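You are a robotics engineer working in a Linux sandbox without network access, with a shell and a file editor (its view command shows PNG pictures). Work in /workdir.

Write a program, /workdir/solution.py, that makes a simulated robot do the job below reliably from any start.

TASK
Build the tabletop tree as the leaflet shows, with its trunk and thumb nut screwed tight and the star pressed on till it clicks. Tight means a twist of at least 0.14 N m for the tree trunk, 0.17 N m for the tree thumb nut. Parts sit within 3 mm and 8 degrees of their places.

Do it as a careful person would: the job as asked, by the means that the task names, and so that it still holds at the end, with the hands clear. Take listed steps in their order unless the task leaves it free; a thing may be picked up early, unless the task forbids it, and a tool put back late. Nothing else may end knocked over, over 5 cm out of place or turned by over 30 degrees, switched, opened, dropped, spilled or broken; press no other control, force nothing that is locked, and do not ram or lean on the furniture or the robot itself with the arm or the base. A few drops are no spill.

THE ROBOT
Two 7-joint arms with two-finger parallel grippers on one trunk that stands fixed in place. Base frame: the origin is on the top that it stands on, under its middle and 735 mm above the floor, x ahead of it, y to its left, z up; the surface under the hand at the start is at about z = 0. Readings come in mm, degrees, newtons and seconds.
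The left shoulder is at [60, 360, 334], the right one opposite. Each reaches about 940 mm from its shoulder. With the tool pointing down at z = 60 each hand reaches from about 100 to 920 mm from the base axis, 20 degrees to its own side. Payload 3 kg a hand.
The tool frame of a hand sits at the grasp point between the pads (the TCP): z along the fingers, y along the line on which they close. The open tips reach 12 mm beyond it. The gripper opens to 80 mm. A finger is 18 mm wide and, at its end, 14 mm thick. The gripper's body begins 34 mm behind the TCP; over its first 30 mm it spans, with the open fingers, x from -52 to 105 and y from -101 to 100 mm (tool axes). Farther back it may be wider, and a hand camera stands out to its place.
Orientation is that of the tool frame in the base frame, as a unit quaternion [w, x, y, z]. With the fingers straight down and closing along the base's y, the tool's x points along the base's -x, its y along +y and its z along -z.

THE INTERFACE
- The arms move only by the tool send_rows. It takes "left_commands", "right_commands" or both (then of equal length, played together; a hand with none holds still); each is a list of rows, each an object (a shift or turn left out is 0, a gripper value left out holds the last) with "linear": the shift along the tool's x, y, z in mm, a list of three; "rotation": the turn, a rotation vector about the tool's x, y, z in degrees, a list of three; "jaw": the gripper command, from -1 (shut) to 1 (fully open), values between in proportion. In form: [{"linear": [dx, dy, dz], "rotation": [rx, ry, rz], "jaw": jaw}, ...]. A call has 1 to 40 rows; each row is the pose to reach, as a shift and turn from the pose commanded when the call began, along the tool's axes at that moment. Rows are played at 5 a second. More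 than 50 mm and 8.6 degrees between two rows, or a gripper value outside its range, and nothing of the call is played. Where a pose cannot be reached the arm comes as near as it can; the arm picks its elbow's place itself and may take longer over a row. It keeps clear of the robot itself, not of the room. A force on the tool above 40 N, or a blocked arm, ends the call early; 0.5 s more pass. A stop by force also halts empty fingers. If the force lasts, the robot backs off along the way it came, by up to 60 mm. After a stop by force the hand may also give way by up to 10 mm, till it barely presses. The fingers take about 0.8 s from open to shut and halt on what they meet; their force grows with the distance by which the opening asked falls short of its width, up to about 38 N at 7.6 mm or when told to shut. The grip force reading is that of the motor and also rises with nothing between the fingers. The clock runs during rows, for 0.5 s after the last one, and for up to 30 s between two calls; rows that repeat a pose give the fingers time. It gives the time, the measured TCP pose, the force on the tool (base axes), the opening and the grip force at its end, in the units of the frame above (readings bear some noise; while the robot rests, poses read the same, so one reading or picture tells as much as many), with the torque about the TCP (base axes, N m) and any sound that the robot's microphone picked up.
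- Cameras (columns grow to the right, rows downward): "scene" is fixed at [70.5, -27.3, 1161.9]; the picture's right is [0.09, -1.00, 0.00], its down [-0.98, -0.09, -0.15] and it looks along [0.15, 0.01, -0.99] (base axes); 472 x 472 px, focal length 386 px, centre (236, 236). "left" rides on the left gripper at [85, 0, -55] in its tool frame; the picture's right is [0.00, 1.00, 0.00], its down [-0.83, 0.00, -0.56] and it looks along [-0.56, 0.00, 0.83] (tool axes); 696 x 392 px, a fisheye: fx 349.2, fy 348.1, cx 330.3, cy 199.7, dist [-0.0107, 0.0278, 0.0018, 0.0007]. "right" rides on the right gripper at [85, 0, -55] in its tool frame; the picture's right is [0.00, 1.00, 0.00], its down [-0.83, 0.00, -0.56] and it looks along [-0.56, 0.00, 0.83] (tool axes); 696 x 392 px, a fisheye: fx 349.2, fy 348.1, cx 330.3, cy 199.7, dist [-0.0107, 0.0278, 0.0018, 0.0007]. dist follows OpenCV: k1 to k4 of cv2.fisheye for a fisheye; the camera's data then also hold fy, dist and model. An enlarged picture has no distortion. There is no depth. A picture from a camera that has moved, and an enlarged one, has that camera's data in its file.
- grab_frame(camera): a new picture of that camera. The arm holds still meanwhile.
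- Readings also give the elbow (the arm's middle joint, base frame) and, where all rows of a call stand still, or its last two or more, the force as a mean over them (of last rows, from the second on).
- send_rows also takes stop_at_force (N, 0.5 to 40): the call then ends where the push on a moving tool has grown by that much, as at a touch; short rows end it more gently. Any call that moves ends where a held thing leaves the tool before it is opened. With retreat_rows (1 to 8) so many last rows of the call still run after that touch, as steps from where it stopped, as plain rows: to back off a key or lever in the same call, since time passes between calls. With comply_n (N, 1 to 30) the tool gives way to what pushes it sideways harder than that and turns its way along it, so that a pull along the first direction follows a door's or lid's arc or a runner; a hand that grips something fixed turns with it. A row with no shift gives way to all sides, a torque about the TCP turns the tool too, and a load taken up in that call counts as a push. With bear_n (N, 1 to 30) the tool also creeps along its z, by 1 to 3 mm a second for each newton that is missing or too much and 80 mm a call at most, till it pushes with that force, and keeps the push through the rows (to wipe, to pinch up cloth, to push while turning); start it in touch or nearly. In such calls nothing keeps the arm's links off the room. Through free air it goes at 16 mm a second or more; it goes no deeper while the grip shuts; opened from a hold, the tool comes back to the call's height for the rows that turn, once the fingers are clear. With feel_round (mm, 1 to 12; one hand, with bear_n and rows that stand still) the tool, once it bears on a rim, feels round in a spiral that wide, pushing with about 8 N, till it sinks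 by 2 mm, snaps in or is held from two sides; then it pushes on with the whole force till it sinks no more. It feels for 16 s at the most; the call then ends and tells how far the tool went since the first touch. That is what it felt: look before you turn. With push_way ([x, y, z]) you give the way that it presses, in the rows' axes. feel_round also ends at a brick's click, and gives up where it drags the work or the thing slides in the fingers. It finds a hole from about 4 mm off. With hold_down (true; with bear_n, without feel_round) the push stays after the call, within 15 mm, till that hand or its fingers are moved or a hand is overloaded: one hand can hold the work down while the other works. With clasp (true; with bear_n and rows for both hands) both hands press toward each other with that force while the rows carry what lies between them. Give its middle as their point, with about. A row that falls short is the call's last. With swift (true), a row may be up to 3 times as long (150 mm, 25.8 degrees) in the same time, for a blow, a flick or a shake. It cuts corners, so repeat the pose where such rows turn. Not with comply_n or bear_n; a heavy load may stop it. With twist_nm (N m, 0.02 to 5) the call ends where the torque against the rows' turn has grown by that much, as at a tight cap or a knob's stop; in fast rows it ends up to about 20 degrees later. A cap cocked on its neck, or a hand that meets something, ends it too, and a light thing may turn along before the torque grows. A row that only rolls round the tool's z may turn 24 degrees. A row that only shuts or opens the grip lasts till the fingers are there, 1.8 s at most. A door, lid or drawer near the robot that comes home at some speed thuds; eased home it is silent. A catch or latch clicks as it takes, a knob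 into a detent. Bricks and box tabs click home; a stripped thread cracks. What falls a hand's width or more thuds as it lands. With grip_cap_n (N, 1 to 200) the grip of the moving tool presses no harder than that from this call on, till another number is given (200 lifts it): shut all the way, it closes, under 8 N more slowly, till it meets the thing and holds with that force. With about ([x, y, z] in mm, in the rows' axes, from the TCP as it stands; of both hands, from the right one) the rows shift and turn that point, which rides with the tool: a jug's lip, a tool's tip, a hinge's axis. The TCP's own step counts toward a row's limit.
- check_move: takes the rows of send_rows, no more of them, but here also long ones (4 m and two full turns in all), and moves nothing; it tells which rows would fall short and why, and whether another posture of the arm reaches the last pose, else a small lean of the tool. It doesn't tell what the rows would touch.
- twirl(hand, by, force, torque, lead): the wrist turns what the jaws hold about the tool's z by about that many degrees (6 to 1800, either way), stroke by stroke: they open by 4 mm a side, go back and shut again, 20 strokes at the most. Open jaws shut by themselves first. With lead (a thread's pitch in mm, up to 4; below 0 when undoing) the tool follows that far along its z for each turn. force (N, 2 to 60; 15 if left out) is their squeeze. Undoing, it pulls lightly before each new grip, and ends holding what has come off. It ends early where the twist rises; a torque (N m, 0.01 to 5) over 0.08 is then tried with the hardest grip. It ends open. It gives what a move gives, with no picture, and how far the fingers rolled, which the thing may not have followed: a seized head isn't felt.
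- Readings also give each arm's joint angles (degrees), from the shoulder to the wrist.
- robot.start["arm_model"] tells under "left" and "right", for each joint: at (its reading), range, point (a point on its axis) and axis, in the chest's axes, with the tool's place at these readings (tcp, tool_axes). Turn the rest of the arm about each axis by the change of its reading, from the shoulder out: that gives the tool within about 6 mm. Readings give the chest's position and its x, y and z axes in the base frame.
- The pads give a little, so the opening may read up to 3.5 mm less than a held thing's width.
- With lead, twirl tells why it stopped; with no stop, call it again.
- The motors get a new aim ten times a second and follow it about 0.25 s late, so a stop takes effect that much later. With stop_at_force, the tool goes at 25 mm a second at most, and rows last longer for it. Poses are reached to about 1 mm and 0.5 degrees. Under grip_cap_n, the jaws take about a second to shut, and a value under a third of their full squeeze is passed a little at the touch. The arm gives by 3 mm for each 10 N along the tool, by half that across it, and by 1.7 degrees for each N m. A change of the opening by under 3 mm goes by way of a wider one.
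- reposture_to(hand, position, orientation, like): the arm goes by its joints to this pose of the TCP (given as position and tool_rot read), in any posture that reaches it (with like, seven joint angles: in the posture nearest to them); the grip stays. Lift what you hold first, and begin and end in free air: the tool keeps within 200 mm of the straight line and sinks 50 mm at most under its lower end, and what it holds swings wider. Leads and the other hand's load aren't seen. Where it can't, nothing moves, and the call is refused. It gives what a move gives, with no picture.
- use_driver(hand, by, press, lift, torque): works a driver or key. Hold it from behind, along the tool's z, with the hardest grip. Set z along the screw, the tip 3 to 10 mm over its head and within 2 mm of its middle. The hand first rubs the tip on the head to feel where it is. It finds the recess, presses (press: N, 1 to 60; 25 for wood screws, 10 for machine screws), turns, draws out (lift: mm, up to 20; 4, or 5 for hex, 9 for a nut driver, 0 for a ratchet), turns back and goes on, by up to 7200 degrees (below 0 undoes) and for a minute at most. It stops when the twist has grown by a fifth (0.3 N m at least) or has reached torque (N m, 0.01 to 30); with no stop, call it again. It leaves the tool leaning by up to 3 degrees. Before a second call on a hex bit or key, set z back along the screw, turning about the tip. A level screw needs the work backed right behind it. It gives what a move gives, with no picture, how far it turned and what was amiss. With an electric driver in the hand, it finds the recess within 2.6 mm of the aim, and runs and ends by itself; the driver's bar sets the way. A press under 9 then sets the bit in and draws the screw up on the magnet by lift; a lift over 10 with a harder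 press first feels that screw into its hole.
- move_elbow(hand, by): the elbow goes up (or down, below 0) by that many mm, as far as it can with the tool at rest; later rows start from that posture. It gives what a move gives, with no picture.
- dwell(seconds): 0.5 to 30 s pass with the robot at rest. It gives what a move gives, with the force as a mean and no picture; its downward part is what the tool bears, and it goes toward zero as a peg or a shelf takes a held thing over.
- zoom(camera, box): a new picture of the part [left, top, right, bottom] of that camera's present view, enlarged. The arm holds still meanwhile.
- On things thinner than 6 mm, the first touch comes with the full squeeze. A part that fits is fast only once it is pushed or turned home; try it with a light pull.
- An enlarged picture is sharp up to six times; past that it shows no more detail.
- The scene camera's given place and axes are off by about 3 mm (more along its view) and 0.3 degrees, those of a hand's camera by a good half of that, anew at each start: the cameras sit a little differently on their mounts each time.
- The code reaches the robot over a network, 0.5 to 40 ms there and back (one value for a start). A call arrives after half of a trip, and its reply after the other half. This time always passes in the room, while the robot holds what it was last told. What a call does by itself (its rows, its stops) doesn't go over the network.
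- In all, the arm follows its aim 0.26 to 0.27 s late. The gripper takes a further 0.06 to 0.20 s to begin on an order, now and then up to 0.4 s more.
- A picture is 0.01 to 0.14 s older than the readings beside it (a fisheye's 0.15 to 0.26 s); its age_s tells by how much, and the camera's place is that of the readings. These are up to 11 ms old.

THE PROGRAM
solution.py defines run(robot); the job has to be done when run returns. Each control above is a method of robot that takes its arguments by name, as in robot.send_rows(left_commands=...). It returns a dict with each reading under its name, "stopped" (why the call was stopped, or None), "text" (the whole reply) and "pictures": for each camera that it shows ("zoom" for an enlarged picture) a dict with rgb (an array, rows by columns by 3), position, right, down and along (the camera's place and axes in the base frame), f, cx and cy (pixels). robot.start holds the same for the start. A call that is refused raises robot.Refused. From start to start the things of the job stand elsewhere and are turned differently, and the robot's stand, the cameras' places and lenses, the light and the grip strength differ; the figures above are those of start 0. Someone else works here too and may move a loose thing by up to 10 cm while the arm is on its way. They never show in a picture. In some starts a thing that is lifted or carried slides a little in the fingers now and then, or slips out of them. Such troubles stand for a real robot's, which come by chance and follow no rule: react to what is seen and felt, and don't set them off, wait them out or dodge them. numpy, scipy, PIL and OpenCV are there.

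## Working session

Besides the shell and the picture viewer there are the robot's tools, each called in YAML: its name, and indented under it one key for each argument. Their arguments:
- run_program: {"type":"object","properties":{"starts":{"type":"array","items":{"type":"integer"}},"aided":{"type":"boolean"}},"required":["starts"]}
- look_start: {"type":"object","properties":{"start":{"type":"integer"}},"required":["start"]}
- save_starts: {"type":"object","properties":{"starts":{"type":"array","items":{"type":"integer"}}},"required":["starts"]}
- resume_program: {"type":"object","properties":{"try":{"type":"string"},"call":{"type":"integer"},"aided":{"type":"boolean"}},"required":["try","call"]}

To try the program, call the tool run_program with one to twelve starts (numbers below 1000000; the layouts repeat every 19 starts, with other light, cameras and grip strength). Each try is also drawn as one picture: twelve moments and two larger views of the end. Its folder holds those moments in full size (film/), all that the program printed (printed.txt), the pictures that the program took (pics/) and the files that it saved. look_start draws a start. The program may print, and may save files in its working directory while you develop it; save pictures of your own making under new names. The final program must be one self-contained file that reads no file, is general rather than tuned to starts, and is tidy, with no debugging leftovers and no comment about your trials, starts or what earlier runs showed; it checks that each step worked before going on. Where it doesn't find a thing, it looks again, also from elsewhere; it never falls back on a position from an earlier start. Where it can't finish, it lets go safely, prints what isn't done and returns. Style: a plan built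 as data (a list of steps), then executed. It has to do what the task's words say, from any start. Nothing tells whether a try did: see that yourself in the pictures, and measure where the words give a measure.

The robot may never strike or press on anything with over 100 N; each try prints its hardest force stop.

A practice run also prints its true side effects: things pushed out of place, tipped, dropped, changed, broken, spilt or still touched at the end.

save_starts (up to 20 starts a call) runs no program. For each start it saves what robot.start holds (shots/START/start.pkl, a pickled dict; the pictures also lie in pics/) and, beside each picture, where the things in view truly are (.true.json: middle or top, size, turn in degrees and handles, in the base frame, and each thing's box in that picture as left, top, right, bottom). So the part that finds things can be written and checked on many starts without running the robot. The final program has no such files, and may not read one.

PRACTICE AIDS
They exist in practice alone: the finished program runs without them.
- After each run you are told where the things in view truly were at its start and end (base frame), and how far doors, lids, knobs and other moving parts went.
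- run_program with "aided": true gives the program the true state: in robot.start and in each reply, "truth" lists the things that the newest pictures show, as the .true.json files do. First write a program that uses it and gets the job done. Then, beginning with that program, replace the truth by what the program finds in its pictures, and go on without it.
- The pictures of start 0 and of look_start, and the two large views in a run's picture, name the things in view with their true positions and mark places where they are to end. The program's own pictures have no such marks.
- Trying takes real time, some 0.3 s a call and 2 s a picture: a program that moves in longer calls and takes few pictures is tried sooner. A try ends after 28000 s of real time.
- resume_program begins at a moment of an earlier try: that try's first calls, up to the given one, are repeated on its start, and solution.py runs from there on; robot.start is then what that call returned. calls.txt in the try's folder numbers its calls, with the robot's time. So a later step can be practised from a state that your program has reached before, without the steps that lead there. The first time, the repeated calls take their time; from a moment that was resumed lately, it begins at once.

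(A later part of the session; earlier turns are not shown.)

View /workdir/runs/002_start1/pics/000_scene.png

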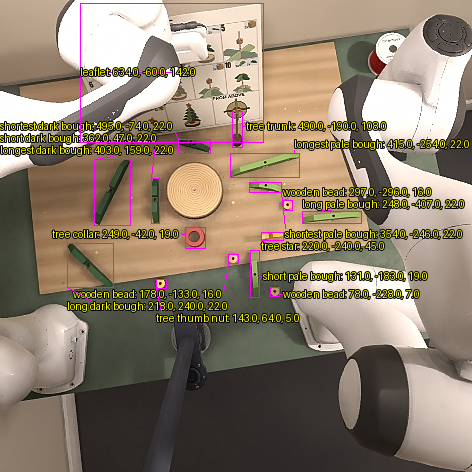

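```bash
cd /workdir; mkdir -p tmp; cat > tmp/ov.py <<'E'
import pickle,json,numpy as np,cv2
ims=[]
for s in range(19):
    d=pickle.load(open(f'shots/{s}/start.pkl','rb'))
    ims.append(d['pictures']['scene']['rgb'])
    th={}
    for c in ['scene','left','right']:
        for t in json.load(open(f'shots/{s}/pics/000_{c}.true.json'))['things']:
            th[(t['name'],tuple(t['centre']))]=t
    print(s,d['left_position'],d['right_position'],d['pictures']['scene']['position'],d['pictures']['scene']['f'],d['pictures']['scene']['rgb'].shape)
    for k,t in sorted(th.items()): print('    ',t['name'],t['centre'],t['yaw'],t['tilt'],t['size'],t['foot_top_z'])
ims.append(ims[0]*0)
for k in range(2):
    sub=ims[k*10:k*10+10]
    sub+= [ims[0]*0]*2
    cv2.imwrite(f'tmp/ov{k}.png',np.vstack([np.hstack(sub[i*4:i*4+4]) for i in range(3)])[:,:,::-1])
E
python3 tmp/ov.py
```

```text
0 [612.9, 219.7, 329.4] [460.0, -291.2, 345.7] [  70.5  -27.3 1161.9] 385.9 (472, 472, 3)
     leaflet [634.0, -160.0, 142.0] -90.0 0 [420.0, 193.0, 265.0] [9.0, 274.0]
     long dark bough [290.0, 105.0, 22.0] -90.0 0 [155.0, 14.0, 26.0] [9.0, 35.0]
     long pale bough [290.0, -425.0, 22.0] -90.0 0 [155.0, 14.0, 26.0] [9.0, 35.0]
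     longest dark bough [372.0, 149.0, 22.0] 86.0 0 [190.0, 14.0, 26.0] [9.0, 35.0]
     longest pale bough [428.0, -481.0, 22.0] -122.0 0 [190.0, 14.0, 26.0] [9.0, 35.0]
     short dark bough [248.0, -77.0, 22.0] 85.0 0 [120.0, 14.0, 26.0] [9.0, 35.0]
     short pale bough [396.0, -320.0, 22.0] -54.0 0 [120.0, 14.0, 26.0] [9.0, 35.0]
     shortest dark bough [434.0, 9.0, 22.0] -179.0 0 [85.0, 14.0, 26.0] [9.0, 35.0]
     shortest pale bough [216.0, -429.0, 22.0] 77.0 0 [85.0, 14.0, 26.0] [9.0, 35.0]
     tree collar [557.0, 133.0, 19.0] -65.0 0 [52.0, 52.0, 20.0] [9.0, 29.0]
     tree star [220.0, -340.0, 45.0] -90.0 0 [57.0, 12.0, 56.0] [17.0, 73.0]
     tree thumb nut [188.0, 79.0, 14.0] 27.0 0 [25.0, 24.0, 10.0] [9.0, 19.0]
     tree trunk [490.0, -290.0, 108.0] -90.0 0 [28.0, 28.0, 197.0] [9.0, 206.0]
     wooden bead [128.0, 81.0, 7.0] -86.0 0 [24.0, 23.0, 14.0] [0.0, 14.0]
     wooden bead [189.0, -135.0, 16.0] 143.0 0 [24.0, 23.0, 14.0] [9.0, 23.0]
     wooden bead [228.0, 166.0, 16.0] -114.0 0 [24.0, 23.0, 14.0] [9.0, 23.0]
1 [558.1, -43.7, 306.8] [399.5, -457.5, 287.7] [ 128.5 -140.9 1063.2] 401.1 (472, 472, 3)
     leaflet [634.0, -60.0, 142.0] -90.0 0 [420.0, 193.0, 265.0] [9.0, 274.0]
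     long dark bough [218.0, 240.0, 22.0] -142.0 0 [155.0, 14.0, 26.0] [9.0, 35.0]
     long pale bough [248.0, -407.0, 22.0] -93.0 0 [155.0, 14.0, 26.0] [9.0, 35.0]
     longest dark bough [403.0, 159.0, 22.0] 147.0 0 [190.0, 14.0, 26.0] [9.0, 35.0]
     longest pale bough [415.0, -254.0, 22.0] 98.0 0 [190.0, 14.0, 26.0] [9.0, 35.0]
     short dark bough [362.0, 47.0, 22.0] -7.0 0 [120.0, 14.0, 26.0] [9.0, 35.0]
     short pale bough [131.0, -183.0, 19.0] 176.0 6 [120.0, 14.0, 26.0] [0.0, 38.0]
     shortest dark bough [495.0, -74.0, 22.0] 66.0 0 [85.0, 14.0, 26.0] [9.0, 35.0]
     shortest pale bough [354.0, -246.0, 22.0] 73.0 0 [85.0, 14.0, 26.0] [9.0, 35.0]
     tree collar [249.0, -42.0, 19.0] -109.0 0 [52.0, 52.0, 20.0] [9.0, 29.0]
     tree star [220.0, -240.0, 45.0] -90.0 0 [57.0, 12.0, 56.0] [17.0, 73.0]
     tree thumb nut [143.0, 64.0, 5.0] -135.0 0 [25.0, 24.0, 10.0] [0.0, 10.0]
     tree trunk [490.0, -190.0, 108.0] -90.0 0 [28.0, 28.0, 197.0] [9.0, 206.0]
     wooden bead [78.0, -228.0, 7.0] -130.0 0 [24.0, 23.0, 14.0] [0.0, 14.0]
     wooden bead [178.0, -133.0, 16.0] 49.0 0 [24.0, 23.0, 14.0] [9.0, 23.0]
     wooden bead [297.0, -296.0, 16.0] 40.0 0 [24.0, 23.0, 14.0] [9.0, 23.0]
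2 [492.2, 266.6, 266.2] [526.1, -150.1, 261.5] [ -36.4  -28.3 1101.8] 482.9 (472, 472, 3)
     leaflet [684.0, 40.0, 142.0] -90.0 0 [420.0, 193.0, 265.0] [9.0, 274.0]
     long dark bough [610.0, 335.0, 22.0] -142.0 0 [155.0, 14.0, 26.0] [9.0, 35.0]
     long pale bough [293.0, -261.0, 22.0] -167.0 0 [155.0, 14.0, 26.0] [9.0, 35.0]
     longest dark bough [400.0, 305.0, 22.0] -90.0 0 [190.0, 14.0, 26.0] [9.0, 35.0]
     longest pale bough [473.0, -290.0, 22.0] -81.0 0 [190.0, 14.0, 26.0] [9.0, 35.0]
     short dark bough [482.0, 404.0, 22.0] 100.0 0 [120.0, 14.0, 26.0] [9.0, 35.0]
     short pale bough [400.0, -225.0, 22.0] -90.0 0 [120.0, 14.0, 26.0] [9.0, 35.0]
     shortest dark bough [292.0, 392.0, 22.0] 20.0 0 [85.0, 14.0, 26.0] [9.0, 35.0]
     shortest pale bough [584.0, -296.0, 22.0] 8.0 0 [85.0, 14.0, 26.0] [9.0, 35.0]
     tree collar [540.0, 170.0, 19.0] -90.0 0 [52.0, 52.0, 20.0] [9.0, 29.0]
     tree star [270.0, -140.0, 45.0] -90.0 0 [57.0, 12.0, 56.0] [17.0, 73.0]
     tree thumb nut [285.0, 195.0, 14.0] 150.0 0 [25.0, 24.0, 10.0] [9.0, 19.0]
     tree trunk [540.0, -90.0, 108.0] -90.0 0 [28.0, 28.0, 197.0] [9.0, 206.0]
     wooden bead [130.0, 106.0, 7.0] -79.0 0 [24.0, 23.0, 14.0] [0.0, 14.0]
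     wooden bead [237.0, -33.0, 16.0] 39.0 0 [24.0, 23.0, 14.0] [9.0, 23.0]
     wooden bead [240.0, 147.0, 16.0] -95.0 0 [24.0, 23.0, 14.0] [9.0, 23.0]
3 [546.9, 136.1, 316.3] [575.1, -335.8, 317.2] [ 170.2  -64.  1069.2] 493.9 (472, 472, 3)
     leaflet [684.0, -110.0, 142.0] -90.0 0 [420.0, 193.0, 265.0] [9.0, 274.0]
     long dark bough [294.0, 77.0, 22.0] 34.0 0 [155.0, 14.0, 26.0] [9.0, 35.0]
     long pale bough [195.0, -227.0, 21.0] -180.0 6 [155.0, 14.0, 26.0] [0.0, 41.0]
     longest dark bough [366.0, 251.0, 22.0] -57.0 0 [190.0, 14.0, 26.0] [9.0, 35.0]
     longest pale bough [460.0, -375.0, 22.0] -90.0 0 [190.0, 14.0, 26.0] [9.0, 35.0]
     short dark bough [592.0, 157.0, 22.0] -164.0 0 [120.0, 14.0, 26.0] [9.0, 35.0]
     short pale bough [225.0, -383.0, 22.0] -4.0 0 [120.0, 14.0, 26.0] [9.0, 35.0]
     shortest dark bough [490.0, 129.0, 22.0] 89.0 0 [85.0, 14.0, 26.0] [9.0, 35.0]
     shortest pale bough [271.0, -438.0, 22.0] 168.0 0 [85.0, 14.0, 26.0] [9.0, 35.0]
     tree collar [511.0, 42.0, 19.0] 175.0 0 [52.0, 52.0, 20.0] [9.0, 29.0]
     tree star [270.0, -290.0, 45.0] -90.0 0 [57.0, 12.0, 56.0] [17.0, 73.0]
     tree thumb nut [222.0, -84.0, 14.0] -96.0 0 [25.0, 24.0, 10.0] [9.0, 19.0]
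     tree trunk [540.0, -240.0, 108.0] -90.0 0 [28.0, 28.0, 197.0] [9.0, 206.0]
     wooden bead [312.0, -38.0, 16.0] -93.0 0 [24.0, 23.0, 14.0] [9.0, 23.0]
     wooden bead [527.0, -116.0, 16.0] -149.0 0 [24.0, 23.0, 14.0] [9.0, 23.0]
     wooden bead [527.0, -63.0, 16.0] 91.0 0 [24.0, 23.0, 14.0] [9.0, 23.0]
4 [587.6, 354.7, 279.4] [521.3, -204.1, 288.8] [   8.5  109.7 1107.8] 557.6 (472, 472, 3)
     leaflet [634.0, -60.0, 142.0] -90.0 0 [420.0, 193.0, 265.0] [9.0, 274.0]
     long dark bough [181.0, 48.0, 22.0] 90.0 0 [155.0, 14.0, 26.0] [9.0, 35.0]
     long pale bough [303.0, -403.0, 22.0] -100.0 0 [155.0, 14.0, 26.0] [9.0, 35.0]
     longest dark bough [348.0, 244.0, 22.0] 105.0 0 [190.0, 14.0, 26.0] [9.0, 35.0]
     longest pale bough [506.0, -416.0, 22.0] 9.0 0 [190.0, 14.0, 26.0] [9.0, 35.0]
     short dark bough [515.0, 252.0, 22.0] 159.0 0 [120.0, 14.0, 26.0] [9.0, 35.0]
     short pale bough [350.0, -325.0, 22.0] -90.0 0 [120.0, 14.0, 26.0] [9.0, 35.0]
     shortest dark bough [288.0, 245.0, 22.0] -102.0 0 [85.0, 14.0, 26.0] [9.0, 35.0]
     shortest pale bough [367.0, -202.0, 22.0] 31.0 0 [85.0, 14.0, 26.0] [9.0, 35.0]
     tree collar [490.0, 70.0, 19.0] -90.0 0 [52.0, 52.0, 20.0] [9.0, 29.0]
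     tree star [220.0, -240.0, 45.0] -90.0 0 [57.0, 12.0, 56.0] [17.0, 73.0]
     tree thumb nut [215.0, -326.0, 14.0] 26.0 0 [25.0, 24.0, 10.0] [9.0, 19.0]
     tree trunk [490.0, -190.0, 108.0] -90.0 0 [28.0, 28.0, 197.0] [9.0, 206.0]
     wooden bead [223.0, 184.0, 16.0] 180.0 0 [24.0, 23.0, 14.0] [9.0, 23.0]
     wooden bead [336.0, 108.0, 16.0] -14.0 0 [24.0, 23.0, 14.0] [9.0, 23.0]
     wooden bead [410.0, 125.0, 16.0] -60.0 0 [24.0, 23.0, 14.0] [9.0, 23.0]
5 [479.2, 478.6, 293.7] [514.1, -21.3, 277.2] [-94.3   9.2 896.2] 224.8 (472, 472, 3)
     leaflet [634.0, 40.0, 142.0] -90.0 0 [420.0, 193.0, 265.0] [9.0, 274.0]
     long dark bough [328.0, 401.0, 22.0] 81.0 0 [155.0, 14.0, 26.0] [9.0, 35.0]
     long pale bough [304.0, -134.0, 22.0] 102.0 0 [155.0, 14.0, 26.0] [9.0, 35.0]
     longest dark bough [213.0, 362.0, 22.0] 121.0 0 [190.0, 14.0, 26.0] [9.0, 35.0]
     longest pale bough [489.0, -210.0, 22.0] -180.0 0 [190.0, 14.0, 26.0] [9.0, 35.0]
     short dark bough [468.0, 351.0, 22.0] 165.0 0 [120.0, 14.0, 26.0] [9.0, 35.0]
     short pale bough [134.0, -23.0, 19.0] -133.0 7 [120.0, 14.0, 26.0] [0.0, 37.0]
     shortest dark bough [303.0, 176.0, 22.0] 4.0 0 [85.0, 14.0, 26.0] [9.0, 35.0]
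     shortest pale bough [483.0, -262.0, 22.0] -25.0 0 [85.0, 14.0, 26.0] [9.0, 35.0]
     tree collar [402.0, 162.0, 19.0] 4.0 0 [52.0, 52.0, 20.0] [9.0, 29.0]
     tree star [220.0, -140.0, 45.0] -90.0 0 [57.0, 12.0, 56.0] [17.0, 73.0]
     tree thumb nut [481.0, 103.0, 14.0] 56.0 0 [25.0, 24.0, 10.0] [9.0, 19.0]
     tree trunk [490.0, -90.0, 108.0] -90.0 0 [28.0, 28.0, 197.0] [9.0, 206.0]
     wooden bead [181.0, 150.0, 16.0] 149.0 0 [24.0, 23.0, 14.0] [9.0, 23.0]
     wooden bead [246.0, 111.0, 16.0] 41.0 0 [24.0, 23.0, 14.0] [9.0, 23.0]
     wooden bead [404.0, 296.0, 16.0] 35.0 0 [24.0, 23.0, 14.0] [9.0, 23.0]
6 [625.1, 231.9, 349.5] [488.8, -210.8, 340.4] [  44.8   71.2 1102.9] 546.1 (472, 472, 3)
     leaflet [634.0, -60.0, 142.0] -90.0 0 [420.0, 193.0, 265.0] [9.0, 274.0]
     long dark bough [290.0, 205.0, 22.0] -90.0 0 [155.0, 14.0, 26.0] [9.0, 35.0]
     long pale bough [236.0, -353.0, 22.0] 39.0 0 [155.0, 14.0, 26.0] [9.0, 35.0]
     longest dark bough [336.0, 260.0, 22.0] -99.0 0 [190.0, 14.0, 26.0] [9.0, 35.0]
     longest pale bough [396.0, -418.0, 22.0] -92.0 0 [190.0, 14.0, 26.0] [9.0, 35.0]
     short dark bough [211.0, 170.0, 22.0] 51.0 0 [120.0, 14.0, 26.0] [9.0, 35.0]
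     short pale bough [413.0, -210.0, 22.0] 84.0 0 [120.0, 14.0, 26.0] [9.0, 35.0]
     shortest dark bough [224.0, 271.0, 22.0] 24.0 0 [85.0, 14.0, 26.0] [9.0, 35.0]
     shortest pale bough [535.0, -392.0, 22.0] 60.0 0 [85.0, 14.0, 26.0] [9.0, 35.0]
     tree collar [255.0, 25.0, 19.0] 0.0 0 [52.0, 52.0, 20.0] [9.0, 29.0]
     tree star [220.0, -240.0, 45.0] -90.0 0 [57.0, 12.0, 56.0] [17.0, 73.0]
     tree thumb nut [436.0, 102.0, 14.0] -128.0 0 [25.0, 24.0, 10.0] [9.0, 19.0]
     tree trunk [490.0, -190.0, 108.0] -90.0 0 [28.0, 28.0, 197.0] [9.0, 206.0]
     wooden bead [161.0, -54.0, 16.0] -23.0 0 [24.0, 23.0, 14.0] [9.0, 23.0]
     wooden bead [238.0, -53.0, 16.0] -74.0 0 [24.0, 23.0, 14.0] [9.0, 23.0]
     wooden bead [420.0, 165.0, 16.0] 176.0 0 [24.0, 23.0, 14.0] [9.0, 23.0]
7 [641.0, 147.6, 262.8] [478.7, -353.6, 280.8] [  92.   61. 1123.] 491.7 (472, 472, 3)
     leaflet [684.0, -110.0, 142.0] -90.0 0 [420.0, 193.0, 265.0] [9.0, 274.0]
     long dark bough [406.0, 242.0, 22.0] 52.0 0 [155.0, 14.0, 26.0] [9.0, 35.0]
     long pale bough [273.0, -400.0, 22.0] 176.0 0 [155.0, 14.0, 26.0] [9.0, 35.0]
     longest dark bough [577.0, 172.0, 22.0] 161.0 0 [190.0, 14.0, 26.0] [9.0, 35.0]
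     longest pale bough [584.0, -443.0, 22.0] 92.0 0 [190.0, 14.0, 26.0] [9.0, 35.0]
     short dark bough [241.0, 71.0, 22.0] 179.0 0 [120.0, 14.0, 26.0] [9.0, 35.0]
     short pale bough [400.0, -375.0, 22.0] -90.0 0 [120.0, 14.0, 26.0] [9.0, 35.0]
     shortest dark bough [391.0, 124.0, 22.0] -58.0 0 [85.0, 14.0, 26.0] [9.0, 35.0]
     shortest pale bough [516.0, -437.0, 22.0] 26.0 0 [85.0, 14.0, 26.0] [9.0, 35.0]
     tree collar [381.0, 28.0, 19.0] 173.0 0 [52.0, 52.0, 20.0] [9.0, 29.0]
     tree star [270.0, -290.0, 45.0] -90.0 0 [57.0, 12.0, 56.0] [17.0, 73.0]
     tree thumb nut [235.0, -338.0, 14.0] -98.0 0 [25.0, 24.0, 10.0] [9.0, 19.0]
     tree trunk [540.0, -240.0, 108.0] -90.0 0 [28.0, 28.0, 197.0] [9.0, 206.0]
     wooden bead [233.0, 133.0, 16.0] -123.0 0 [24.0, 23.0, 14.0] [9.0, 23.0]
     wooden bead [283.0, -174.0, 16.0] 120.0 0 [24.0, 23.0, 14.0] [9.0, 23.0]
     wooden bead [307.0, -77.0, 16.0] 40.0 0 [24.0, 23.0, 14.0] [9.0, 23.0]
8 [579.5, 312.5, 350.5] [517.0, -154.9, 314.9] [  86.1  101.4 1148.8] 569.7 (472, 472, 3)
     leaflet [684.0, -10.0, 142.0] -90.0 0 [420.0, 193.0, 265.0] [9.0, 274.0]
     long dark bough [360.0, 181.0, 22.0] 97.0 0 [155.0, 14.0, 26.0] [9.0, 35.0]
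     long pale bough [357.0, -216.0, 22.0] -89.0 0 [155.0, 14.0, 26.0] [9.0, 35.0]
     longest dark bough [421.0, 354.0, 22.0] -141.0 0 [190.0, 14.0, 26.0] [9.0, 35.0]
     longest pale bough [519.0, -362.0, 22.0] -160.0 0 [190.0, 14.0, 26.0] [9.0, 35.0]
     short dark bough [590.0, 278.0, 22.0] 22.0 0 [120.0, 14.0, 26.0] [9.0, 35.0]
     short pale bough [199.0, -148.0, 20.0] -126.0 10 [120.0, 14.0, 26.0] [0.0, 40.0]
     shortest dark bough [266.0, 302.0, 22.0] -44.0 0 [85.0, 14.0, 26.0] [9.0, 35.0]
     shortest pale bough [233.0, -248.0, 22.0] 169.0 0 [85.0, 14.0, 26.0] [9.0, 35.0]
     tree collar [519.0, 127.0, 19.0] 178.0 0 [52.0, 52.0, 20.0] [9.0, 29.0]
     tree star [270.0, -190.0, 45.0] -90.0 0 [57.0, 12.0, 56.0] [17.0, 73.0]
     tree thumb nut [528.0, -263.0, 14.0] 131.0 0 [25.0, 24.0, 10.0] [9.0, 19.0]
     tree trunk [540.0, -140.0, 108.0] -90.0 0 [28.0, 28.0, 197.0] [9.0, 206.0]
     wooden bead [214.0, -1.0, 16.0] -168.0 0 [24.0, 23.0, 14.0] [9.0, 23.0]
     wooden bead [223.0, 73.0, 16.0] 40.0 0 [24.0, 23.0, 14.0] [9.0, 23.0]
     wooden bead [295.0, 114.0, 16.0] -176.0 0 [24.0, 23.0, 14.0] [9.0, 23.0]
9 [585.4, 155.7, 267.0] [694.1, -360.0, 266.5] [ 109.1  -57.  1111.1] 424.0 (472, 472, 3)
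     leaflet [684.0, -110.0, 142.0] -90.0 0 [420.0, 193.0, 265.0] [9.0, 274.0]
     long dark bough [350.0, 84.0, 22.0] -103.0 0 [155.0, 14.0, 26.0] [9.0, 35.0]
     long pale bough [181.0, -260.0, 19.0] 49.0 6 [155.0, 14.0, 26.0] [0.0, 38.0]
     longest dark bough [216.0, -20.0, 22.0] -178.0 0 [190.0, 14.0, 26.0] [9.0, 35.0]
     longest pale bough [391.0, -357.0, 22.0] -154.0 0 [190.0, 14.0, 26.0] [9.0, 35.0]
     short dark bough [567.0, 224.0, 22.0] -69.0 0 [120.0, 14.0, 26.0] [9.0, 35.0]
     short pale bough [564.0, -438.0, 22.0] -35.0 0 [120.0, 14.0, 26.0] [9.0, 35.0]
     shortest dark bough [463.0, 237.0, 22.0] 147.0 0 [85.0, 14.0, 26.0] [9.0, 35.0]
     shortest pale bough [311.0, -232.0, 22.0] 88.0 0 [85.0, 14.0, 26.0] [9.0, 35.0]
     tree collar [478.0, 161.0, 19.0] -18.0 0 [52.0, 52.0, 20.0] [9.0, 29.0]
     tree star [270.0, -290.0, 45.0] -90.0 0 [57.0, 12.0, 56.0] [17.0, 73.0]
     tree thumb nut [212.0, -122.0, 14.0] 18.0 0 [25.0, 24.0, 10.0] [9.0, 19.0]
     tree trunk [540.0, -240.0, 108.0] -90.0 0 [28.0, 28.0, 197.0] [9.0, 206.0]
     wooden bead [233.0, 69.0, 16.0] -52.0 0 [24.0, 23.0, 14.0] [9.0, 23.0]
     wooden bead [400.0, -245.0, 16.0] -68.0 0 [24.0, 23.0, 14.0] [9.0, 23.0]
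     wooden bead [550.0, 78.0, 16.0] -64.0 0 [24.0, 23.0, 14.0] [9.0, 23.0]
10 [638.8, 218.8, 327.0] [626.7, -277.6, 350.1] [ -88.2   -6.7 1453.6] 648.4 (472, 472, 3)
     leaflet [684.0, -110.0, 142.0] -90.0 0 [420.0, 193.0, 265.0] [9.0, 274.0]
     long dark bough [343.0, 231.0, 22.0] -106.0 0 [155.0, 14.0, 26.0] [9.0, 35.0]
     long pale bough [231.0, -236.0, 22.0] 4.0 0 [155.0, 14.0, 26.0] [9.0, 35.0]
     longest dark bough [588.0, 220.0, 22.0] -67.0 0 [190.0, 14.0, 26.0] [9.0, 35.0]
     longest pale bough [431.0, -469.0, 22.0] -90.0 0 [190.0, 14.0, 26.0] [9.0, 35.0]
     short dark bough [371.0, 26.0, 22.0] -5.0 0 [120.0, 14.0, 26.0] [9.0, 35.0]
     short pale bough [392.0, -346.0, 22.0] 8.0 0 [120.0, 14.0, 26.0] [9.0, 35.0]
     shortest dark bough [490.0, 105.0, 22.0] -54.0 0 [85.0, 14.0, 26.0] [9.0, 35.0]
     shortest pale bough [490.0, -322.0, 22.0] 93.0 0 [85.0, 14.0, 26.0] [9.0, 35.0]
     tree collar [540.0, 20.0, 19.0] -90.0 0 [52.0, 52.0, 20.0] [9.0, 29.0]
     tree star [270.0, -290.0, 45.0] -90.0 0 [57.0, 12.0, 56.0] [17.0, 73.0]
     tree thumb nut [431.0, -282.0, 14.0] 118.0 0 [25.0, 24.0, 10.0] [9.0, 19.0]
     tree trunk [540.0, -240.0, 108.0] -90.0 0 [28.0, 28.0, 197.0] [9.0, 206.0]
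     wooden bead [212.0, 129.0, 16.0] 178.0 0 [24.0, 23.0, 14.0] [9.0, 23.0]
     wooden bead [247.0, -79.0, 16.0] -73.0 0 [24.0, 23.0, 14.0] [9.0, 23.0]
     wooden bead [483.0, -3.0, 16.0] 55.0 0 [24.0, 23.0, 14.0] [9.0, 23.0]
11 [500.5, 225.0, 253.9] [493.6, -264.1, 282.6] [ -47.3  -42.6 1038.9] 506.2 (472, 472, 3)
     leaflet [684.0, -60.0, 142.0] -90.0 0 [420.0, 193.0, 265.0] [9.0, 274.0]
     long dark bough [278.0, 271.0, 22.0] 28.0 0 [155.0, 14.0, 26.0] [9.0, 35.0]
     long pale bough [229.0, -71.0, 22.0] 0.0 0 [155.0, 14.0, 26.0] [9.0, 35.0]
     longest dark bough [563.0, 240.0, 22.0] 37.0 0 [190.0, 14.0, 26.0] [9.0, 35.0]
     longest pale bough [443.0, -423.0, 22.0] -98.0 0 [190.0, 14.0, 26.0] [9.0, 35.0]
     short dark bough [428.0, 182.0, 22.0] 90.0 0 [120.0, 14.0, 26.0] [9.0, 35.0]
     short pale bough [321.0, -372.0, 22.0] 100.0 0 [120.0, 14.0, 26.0] [9.0, 35.0]
     shortest dark bough [460.0, 205.0, 22.0] -90.0 0 [85.0, 14.0, 26.0] [9.0, 35.0]
     shortest pale bough [541.0, -306.0, 22.0] -166.0 0 [85.0, 14.0, 26.0] [9.0, 35.0]
     tree collar [282.0, 117.0, 19.0] 134.0 0 [52.0, 52.0, 20.0] [9.0, 29.0]
     tree star [270.0, -240.0, 45.0] -90.0 0 [57.0, 12.0, 56.0] [17.0, 73.0]
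     tree thumb nut [383.0, -383.0, 14.0] 164.0 0 [25.0, 24.0, 10.0] [9.0, 19.0]
     tree trunk [540.0, -190.0, 108.0] -90.0 0 [28.0, 28.0, 197.0] [9.0, 206.0]
     wooden bead [227.0, -36.0, 16.0] 2.0 0 [24.0, 23.0, 14.0] [9.0, 23.0]
     wooden bead [311.0, 196.0, 16.0] -72.0 0 [24.0, 23.0, 14.0] [9.0, 23.0]
     wooden bead [538.0, -123.0, 16.0] -143.0 0 [24.0, 23.0, 14.0] [9.0, 23.0]
12 [584.3, 341.1, 311.3] [624.7, -129.3, 326.1] [-107.2 -169.  1354. ] 648.4 (472, 472, 3)
     leaflet [684.0, 40.0, 142.0] -90.0 0 [420.0, 193.0, 265.0] [9.0, 274.0]
     long dark bough [235.0, 59.0, 22.0] -174.0 0 [155.0, 14.0, 26.0] [9.0, 35.0]
     long pale bough [340.0, -225.0, 22.0] -90.0 0 [155.0, 14.0, 26.0] [9.0, 35.0]
     longest dark bough [465.0, 370.0, 22.0] -115.0 0 [190.0, 14.0, 26.0] [9.0, 35.0]
     longest pale bough [460.0, -225.0, 22.0] -90.0 0 [190.0, 14.0, 26.0] [9.0, 35.0]
     short dark bough [311.0, 369.0, 22.0] 63.0 0 [120.0, 14.0, 26.0] [9.0, 35.0]
     short pale bough [193.0, -55.0, 19.0] 59.0 10 [120.0, 14.0, 26.0] [0.0, 39.0]
     shortest dark bough [354.0, 242.0, 22.0] 109.0 0 [85.0, 14.0, 26.0] [9.0, 35.0]
     shortest pale bough [279.0, -252.0, 22.0] -25.0 0 [85.0, 14.0, 26.0] [9.0, 35.0]
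     tree collar [223.0, 186.0, 19.0] 44.0 0 [52.0, 52.0, 20.0] [9.0, 29.0]
     tree star [270.0, -140.0, 45.0] -90.0 0 [57.0, 12.0, 56.0] [17.0, 73.0]
     tree thumb nut [398.0, -111.0, 14.0] -9.0 0 [25.0, 24.0, 10.0] [9.0, 19.0]
     tree trunk [540.0, -90.0, 108.0] -90.0 0 [28.0, 28.0, 197.0] [9.0, 206.0]
     wooden bead [290.0, -73.0, 16.0] 128.0 0 [24.0, 23.0, 14.0] [9.0, 23.0]
     wooden bead [458.0, 195.0, 16.0] 153.0 0 [24.0, 23.0, 14.0] [9.0, 23.0]
     wooden bead [570.0, 299.0, 16.0] 152.0 0 [24.0, 23.0, 14.0] [9.0, 23.0]
13 [581.1, 169.6, 293.3] [494.2, -263.1, 259.3] [ 135.4   47.7 1097.4] 465.2 (472, 472, 3)
     leaflet [684.0, -60.0, 142.0] -90.0 0 [420.0, 193.0, 265.0] [9.0, 274.0]
     long dark bough [276.0, 153.0, 22.0] 90.0 0 [155.0, 14.0, 26.0] [9.0, 35.0]
     long pale bough [548.0, -300.0, 22.0] -95.0 0 [155.0, 14.0, 26.0] [9.0, 35.0]
     longest dark bough [363.0, 276.0, 22.0] 179.0 0 [190.0, 14.0, 26.0] [9.0, 35.0]
     longest pale bough [451.0, -357.0, 22.0] -112.0 0 [190.0, 14.0, 26.0] [9.0, 35.0]
     short dark bough [539.0, 241.0, 22.0] 155.0 0 [120.0, 14.0, 26.0] [9.0, 35.0]
     short pale bough [305.0, -389.0, 22.0] -146.0 0 [120.0, 14.0, 26.0] [9.0, 35.0]
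     shortest dark bough [266.0, -70.0, 22.0] -34.0 0 [85.0, 14.0, 26.0] [9.0, 35.0]
     shortest pale bough [370.0, -195.0, 22.0] 138.0 0 [85.0, 14.0, 26.0] [9.0, 35.0]
     tree collar [540.0, 70.0, 19.0] -90.0 0 [52.0, 52.0, 20.0] [9.0, 29.0]
     tree star [270.0, -240.0, 45.0] -90.0 0 [57.0, 12.0, 56.0] [17.0, 73.0]
     tree thumb nut [214.0, 68.0, 14.0] 37.0 0 [25.0, 24.0, 10.0] [9.0, 19.0]
     tree trunk [540.0, -190.0, 108.0] -90.0 0 [28.0, 28.0, 197.0] [9.0, 206.0]
     wooden bead [163.0, -214.0, 7.0] 146.0 0 [24.0, 23.0, 14.0] [0.0, 14.0]
     wooden bead [345.0, 55.0, 16.0] -109.0 0 [24.0, 23.0, 14.0] [9.0, 23.0]
     wooden bead [436.0, 86.0, 16.0] 54.0 0 [24.0, 23.0, 14.0] [9.0, 23.0]
14 [557.6, 369.7, 333.1] [582.1, -219.5, 315.7] [  19.5 -226.3 1089.1] 463.6 (472, 472, 3)
     leaflet [634.0, 40.0, 142.0] -90.0 0 [420.0, 193.0, 265.0] [9.0, 274.0]
     long dark bough [170.0, 85.0, 22.0] 157.0 0 [155.0, 14.0, 26.0] [9.0, 35.0]
     long pale bough [165.0, -230.0, 21.0] 12.0 6 [155.0, 14.0, 26.0] [0.0, 42.0]
     longest dark bough [382.0, 372.0, 22.0] -113.0 0 [190.0, 14.0, 26.0] [9.0, 35.0]
     longest pale bough [560.0, -230.0, 22.0] -169.0 0 [190.0, 14.0, 26.0] [9.0, 35.0]
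     short dark bough [315.0, 183.0, 22.0] 5.0 0 [120.0, 14.0, 26.0] [9.0, 35.0]
     short pale bough [392.0, -146.0, 22.0] -47.0 0 [120.0, 14.0, 26.0] [9.0, 35.0]
     shortest dark bough [498.0, 308.0, 22.0] 38.0 0 [85.0, 14.0, 26.0] [9.0, 35.0]
     shortest pale bough [530.0, -305.0, 22.0] -33.0 0 [85.0, 14.0, 26.0] [9.0, 35.0]
     tree collar [431.0, 198.0, 19.0] 17.0 0 [52.0, 52.0, 20.0] [9.0, 29.0]
     tree star [220.0, -140.0, 45.0] -90.0 0 [57.0, 12.0, 56.0] [17.0, 73.0]
     tree thumb nut [190.0, 285.0, 14.0] 53.0 0 [25.0, 24.0, 10.0] [9.0, 19.0]
     tree trunk [490.0, -90.0, 108.0] -90.0 0 [28.0, 28.0, 197.0] [9.0, 206.0]
     wooden bead [126.0, 177.0, 7.0] -25.0 0 [24.0, 23.0, 14.0] [0.0, 14.0]
     wooden bead [189.0, -76.0, 16.0] -71.0 0 [24.0, 23.0, 14.0] [9.0, 23.0]
     wooden bead [496.0, -46.0, 16.0] -118.0 0 [24.0, 23.0, 14.0] [9.0, 23.0]
15 [598.5, 210.1, 330.1] [611.6, -272.8, 293.2] [ 150.3   43.  1093.6] 489.0 (472, 472, 3)
     leaflet [684.0, -60.0, 142.0] -90.0 0 [420.0, 193.0, 265.0] [9.0, 274.0]
     long dark bough [154.0, 113.0, 13.0] 87.0 0 [155.0, 14.0, 26.0] [0.0, 26.0]
     long pale bough [221.0, -93.0, 22.0] 177.0 0 [155.0, 14.0, 26.0] [9.0, 35.0]
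     longest dark bough [507.0, 213.0, 22.0] 84.0 0 [190.0, 14.0, 26.0] [9.0, 35.0]
     longest pale bough [496.0, -325.0, 22.0] -113.0 0 [190.0, 14.0, 26.0] [9.0, 35.0]
     short dark bough [593.0, 212.0, 22.0] 144.0 0 [120.0, 14.0, 26.0] [9.0, 35.0]
     short pale bough [271.0, -352.0, 22.0] 121.0 0 [120.0, 14.0, 26.0] [9.0, 35.0]
     shortest dark bough [332.0, 294.0, 22.0] -73.0 0 [85.0, 14.0, 26.0] [9.0, 35.0]
     shortest pale bough [363.0, -212.0, 22.0] -18.0 0 [85.0, 14.0, 26.0] [9.0, 35.0]
     tree collar [448.0, 119.0, 19.0] 5.0 0 [52.0, 52.0, 20.0] [9.0, 29.0]
     tree star [270.0, -240.0, 45.0] -90.0 0 [57.0, 12.0, 56.0] [17.0, 73.0]
     tree thumb nut [285.0, -22.0, 14.0] 44.0 0 [25.0, 24.0, 10.0] [9.0, 19.0]
     tree trunk [540.0, -190.0, 108.0] -90.0 0 [28.0, 28.0, 197.0] [9.0, 206.0]
     wooden bead [222.0, 39.0, 16.0] -14.0 0 [24.0, 23.0, 14.0] [9.0, 23.0]
     wooden bead [340.0, 189.0, 16.0] 13.0 0 [24.0, 23.0, 14.0] [9.0, 23.0]
     wooden bead [526.0, -85.0, 16.0] -157.0 0 [24.0, 23.0, 14.0] [9.0, 23.0]
16 [537.6, 168.4, 355.9] [539.6, -317.5, 353.2] [  92.6 -137.6 1108.6] 512.6 (472, 472, 3)
     leaflet [684.0, -110.0, 142.0] -90.0 0 [420.0, 193.0, 265.0] [9.0, 274.0]
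     long dark bough [357.0, 59.0, 22.0] -97.0 0 [155.0, 14.0, 26.0] [9.0, 35.0]
     long pale bough [394.0, -310.0, 22.0] 28.0 0 [155.0, 14.0, 26.0] [9.0, 35.0]
     longest dark bough [409.0, 135.0, 22.0] -100.0 0 [190.0, 14.0, 26.0] [9.0, 35.0]
     longest pale bough [419.0, -470.0, 22.0] 93.0 0 [190.0, 14.0, 26.0] [9.0, 35.0]
     short dark bough [592.0, 185.0, 22.0] 23.0 0 [120.0, 14.0, 26.0] [9.0, 35.0]
     short pale bough [312.0, -469.0, 22.0] -90.0 0 [120.0, 14.0, 26.0] [9.0, 35.0]
     shortest dark bough [486.0, 159.0, 22.0] 57.0 0 [85.0, 14.0, 26.0] [9.0, 35.0]
     shortest pale bough [500.0, -397.0, 22.0] -99.0 0 [85.0, 14.0, 26.0] [9.0, 35.0]
     tree collar [490.0, 69.0, 19.0] -46.0 0 [52.0, 52.0, 20.0] [9.0, 29.0]
     tree star [270.0, -290.0, 45.0] -90.0 0 [57.0, 12.0, 56.0] [17.0, 73.0]
     tree thumb nut [155.0, -215.0, 5.0] -63.0 0 [25.0, 24.0, 10.0] [0.0, 10.0]
     tree trunk [540.0, -240.0, 108.0] -90.0 0 [28.0, 28.0, 197.0] [9.0, 206.0]
     wooden bead [214.0, -199.0, 16.0] -87.0 0 [24.0, 23.0, 14.0] [9.0, 23.0]
     wooden bead [261.0, 102.0, 16.0] -124.0 0 [24.0, 23.0, 14.0] [9.0, 23.0]
     wooden bead [295.0, 167.0, 16.0] -12.0 0 [24.0, 23.0, 14.0] [9.0, 23.0]
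17 [549.7, 106.6, 293.0] [493.4, -309.9, 346.9] [   1.2 -174.2 1064.1] 517.3 (472, 472, 3)
     leaflet [634.0, -110.0, 142.0] -90.0 0 [420.0, 193.0, 265.0] [9.0, 274.0]
     long dark bough [566.0, 173.0, 22.0] -18.0 0 [155.0, 14.0, 26.0] [9.0, 35.0]
     long pale bough [345.0, -341.0, 22.0] 102.0 0 [155.0, 14.0, 26.0] [9.0, 35.0]
     longest dark bough [322.0, 254.0, 22.0] -1.0 0 [190.0, 14.0, 26.0] [9.0, 35.0]
     longest pale bough [410.0, -375.0, 22.0] -90.0 0 [190.0, 14.0, 26.0] [9.0, 35.0]
     short dark bough [318.0, 164.0, 22.0] 112.0 0 [120.0, 14.0, 26.0] [9.0, 35.0]
     short pale bough [230.0, -419.0, 22.0] 59.0 0 [120.0, 14.0, 26.0] [9.0, 35.0]
     shortest dark bough [139.0, 63.0, 10.0] -78.0 98 [85.0, 14.0, 26.0] [-3.0, 24.0]
     shortest pale bough [491.0, -393.0, 22.0] 76.0 0 [85.0, 14.0, 26.0] [9.0, 35.0]
     tree collar [490.0, 20.0, 19.0] -90.0 0 [52.0, 52.0, 20.0] [9.0, 29.0]
     tree star [220.0, -290.0, 45.0] -90.0 0 [57.0, 12.0, 56.0] [17.0, 73.0]
     tree thumb nut [295.0, -266.0, 14.0] -95.0 0 [25.0, 24.0, 10.0] [9.0, 19.0]
     tree trunk [490.0, -240.0, 108.0] -90.0 0 [28.0, 28.0, 197.0] [9.0, 206.0]
     wooden bead [162.0, -100.0, 16.0] 124.0 0 [24.0, 23.0, 14.0] [9.0, 23.0]
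     wooden bead [210.0, 65.0, 16.0] -2.0 0 [24.0, 23.0, 14.0] [9.0, 23.0]
     wooden bead [413.0, 73.0, 16.0] -34.0 0 [24.0, 23.0, 14.0] [9.0, 23.0]
18 [575.1, 22.7, 299.4] [353.1, -413.9, 272.6] [  -0.   -32.4 1124.2] 469.2 (472, 472, 3)
     leaflet [634.0, -160.0, 142.0] -90.0 0 [420.0, 193.0, 265.0] [9.0, 274.0]
     long dark bough [224.0, 133.0, 22.0] 155.0 0 [155.0, 14.0, 26.0] [9.0, 35.0]
     long pale bough [533.0, -439.0, 22.0] 178.0 0 [155.0, 14.0, 26.0] [9.0, 35.0]
     longest dark bough [350.0, 105.0, 22.0] -90.0 0 [190.0, 14.0, 26.0] [9.0, 35.0]
     longest pale bough [410.0, -425.0, 22.0] -90.0 0 [190.0, 14.0, 26.0] [9.0, 35.0]
     short dark bough [479.0, 190.0, 22.0] 97.0 0 [120.0, 14.0, 26.0] [9.0, 35.0]
     short pale bough [319.0, -456.0, 22.0] -179.0 0 [120.0, 14.0, 26.0] [9.0, 35.0]
     shortest dark bough [178.0, -132.0, 22.0] 171.0 0 [85.0, 14.0, 26.0] [9.0, 35.0]
     shortest pale bough [521.0, -484.0, 22.0] 5.0 0 [85.0, 14.0, 26.0] [9.0, 35.0]
     tree collar [438.0, -16.0, 19.0] 12.0 0 [52.0, 52.0, 20.0] [9.0, 29.0]
     tree star [220.0, -340.0, 45.0] -90.0 0 [57.0, 12.0, 56.0] [17.0, 73.0]
     tree thumb nut [247.0, 36.0, 14.0] 115.0 0 [25.0, 24.0, 10.0] [9.0, 19.0]
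     tree trunk [490.0, -290.0, 108.0] -90.0 0 [28.0, 28.0, 197.0] [9.0, 206.0]
     wooden bead [97.0, -114.0, 7.0] 109.0 0 [24.0, 23.0, 14.0] [0.0, 14.0]
     wooden bead [122.0, 17.0, 7.0] 133.0 0 [24.0, 23.0, 14.0] [0.0, 14.0]
     wooden bead [304.0, -301.0, 16.0] 173.0 0 [24.0, 23.0, 14.0] [9.0, 23.0]
```

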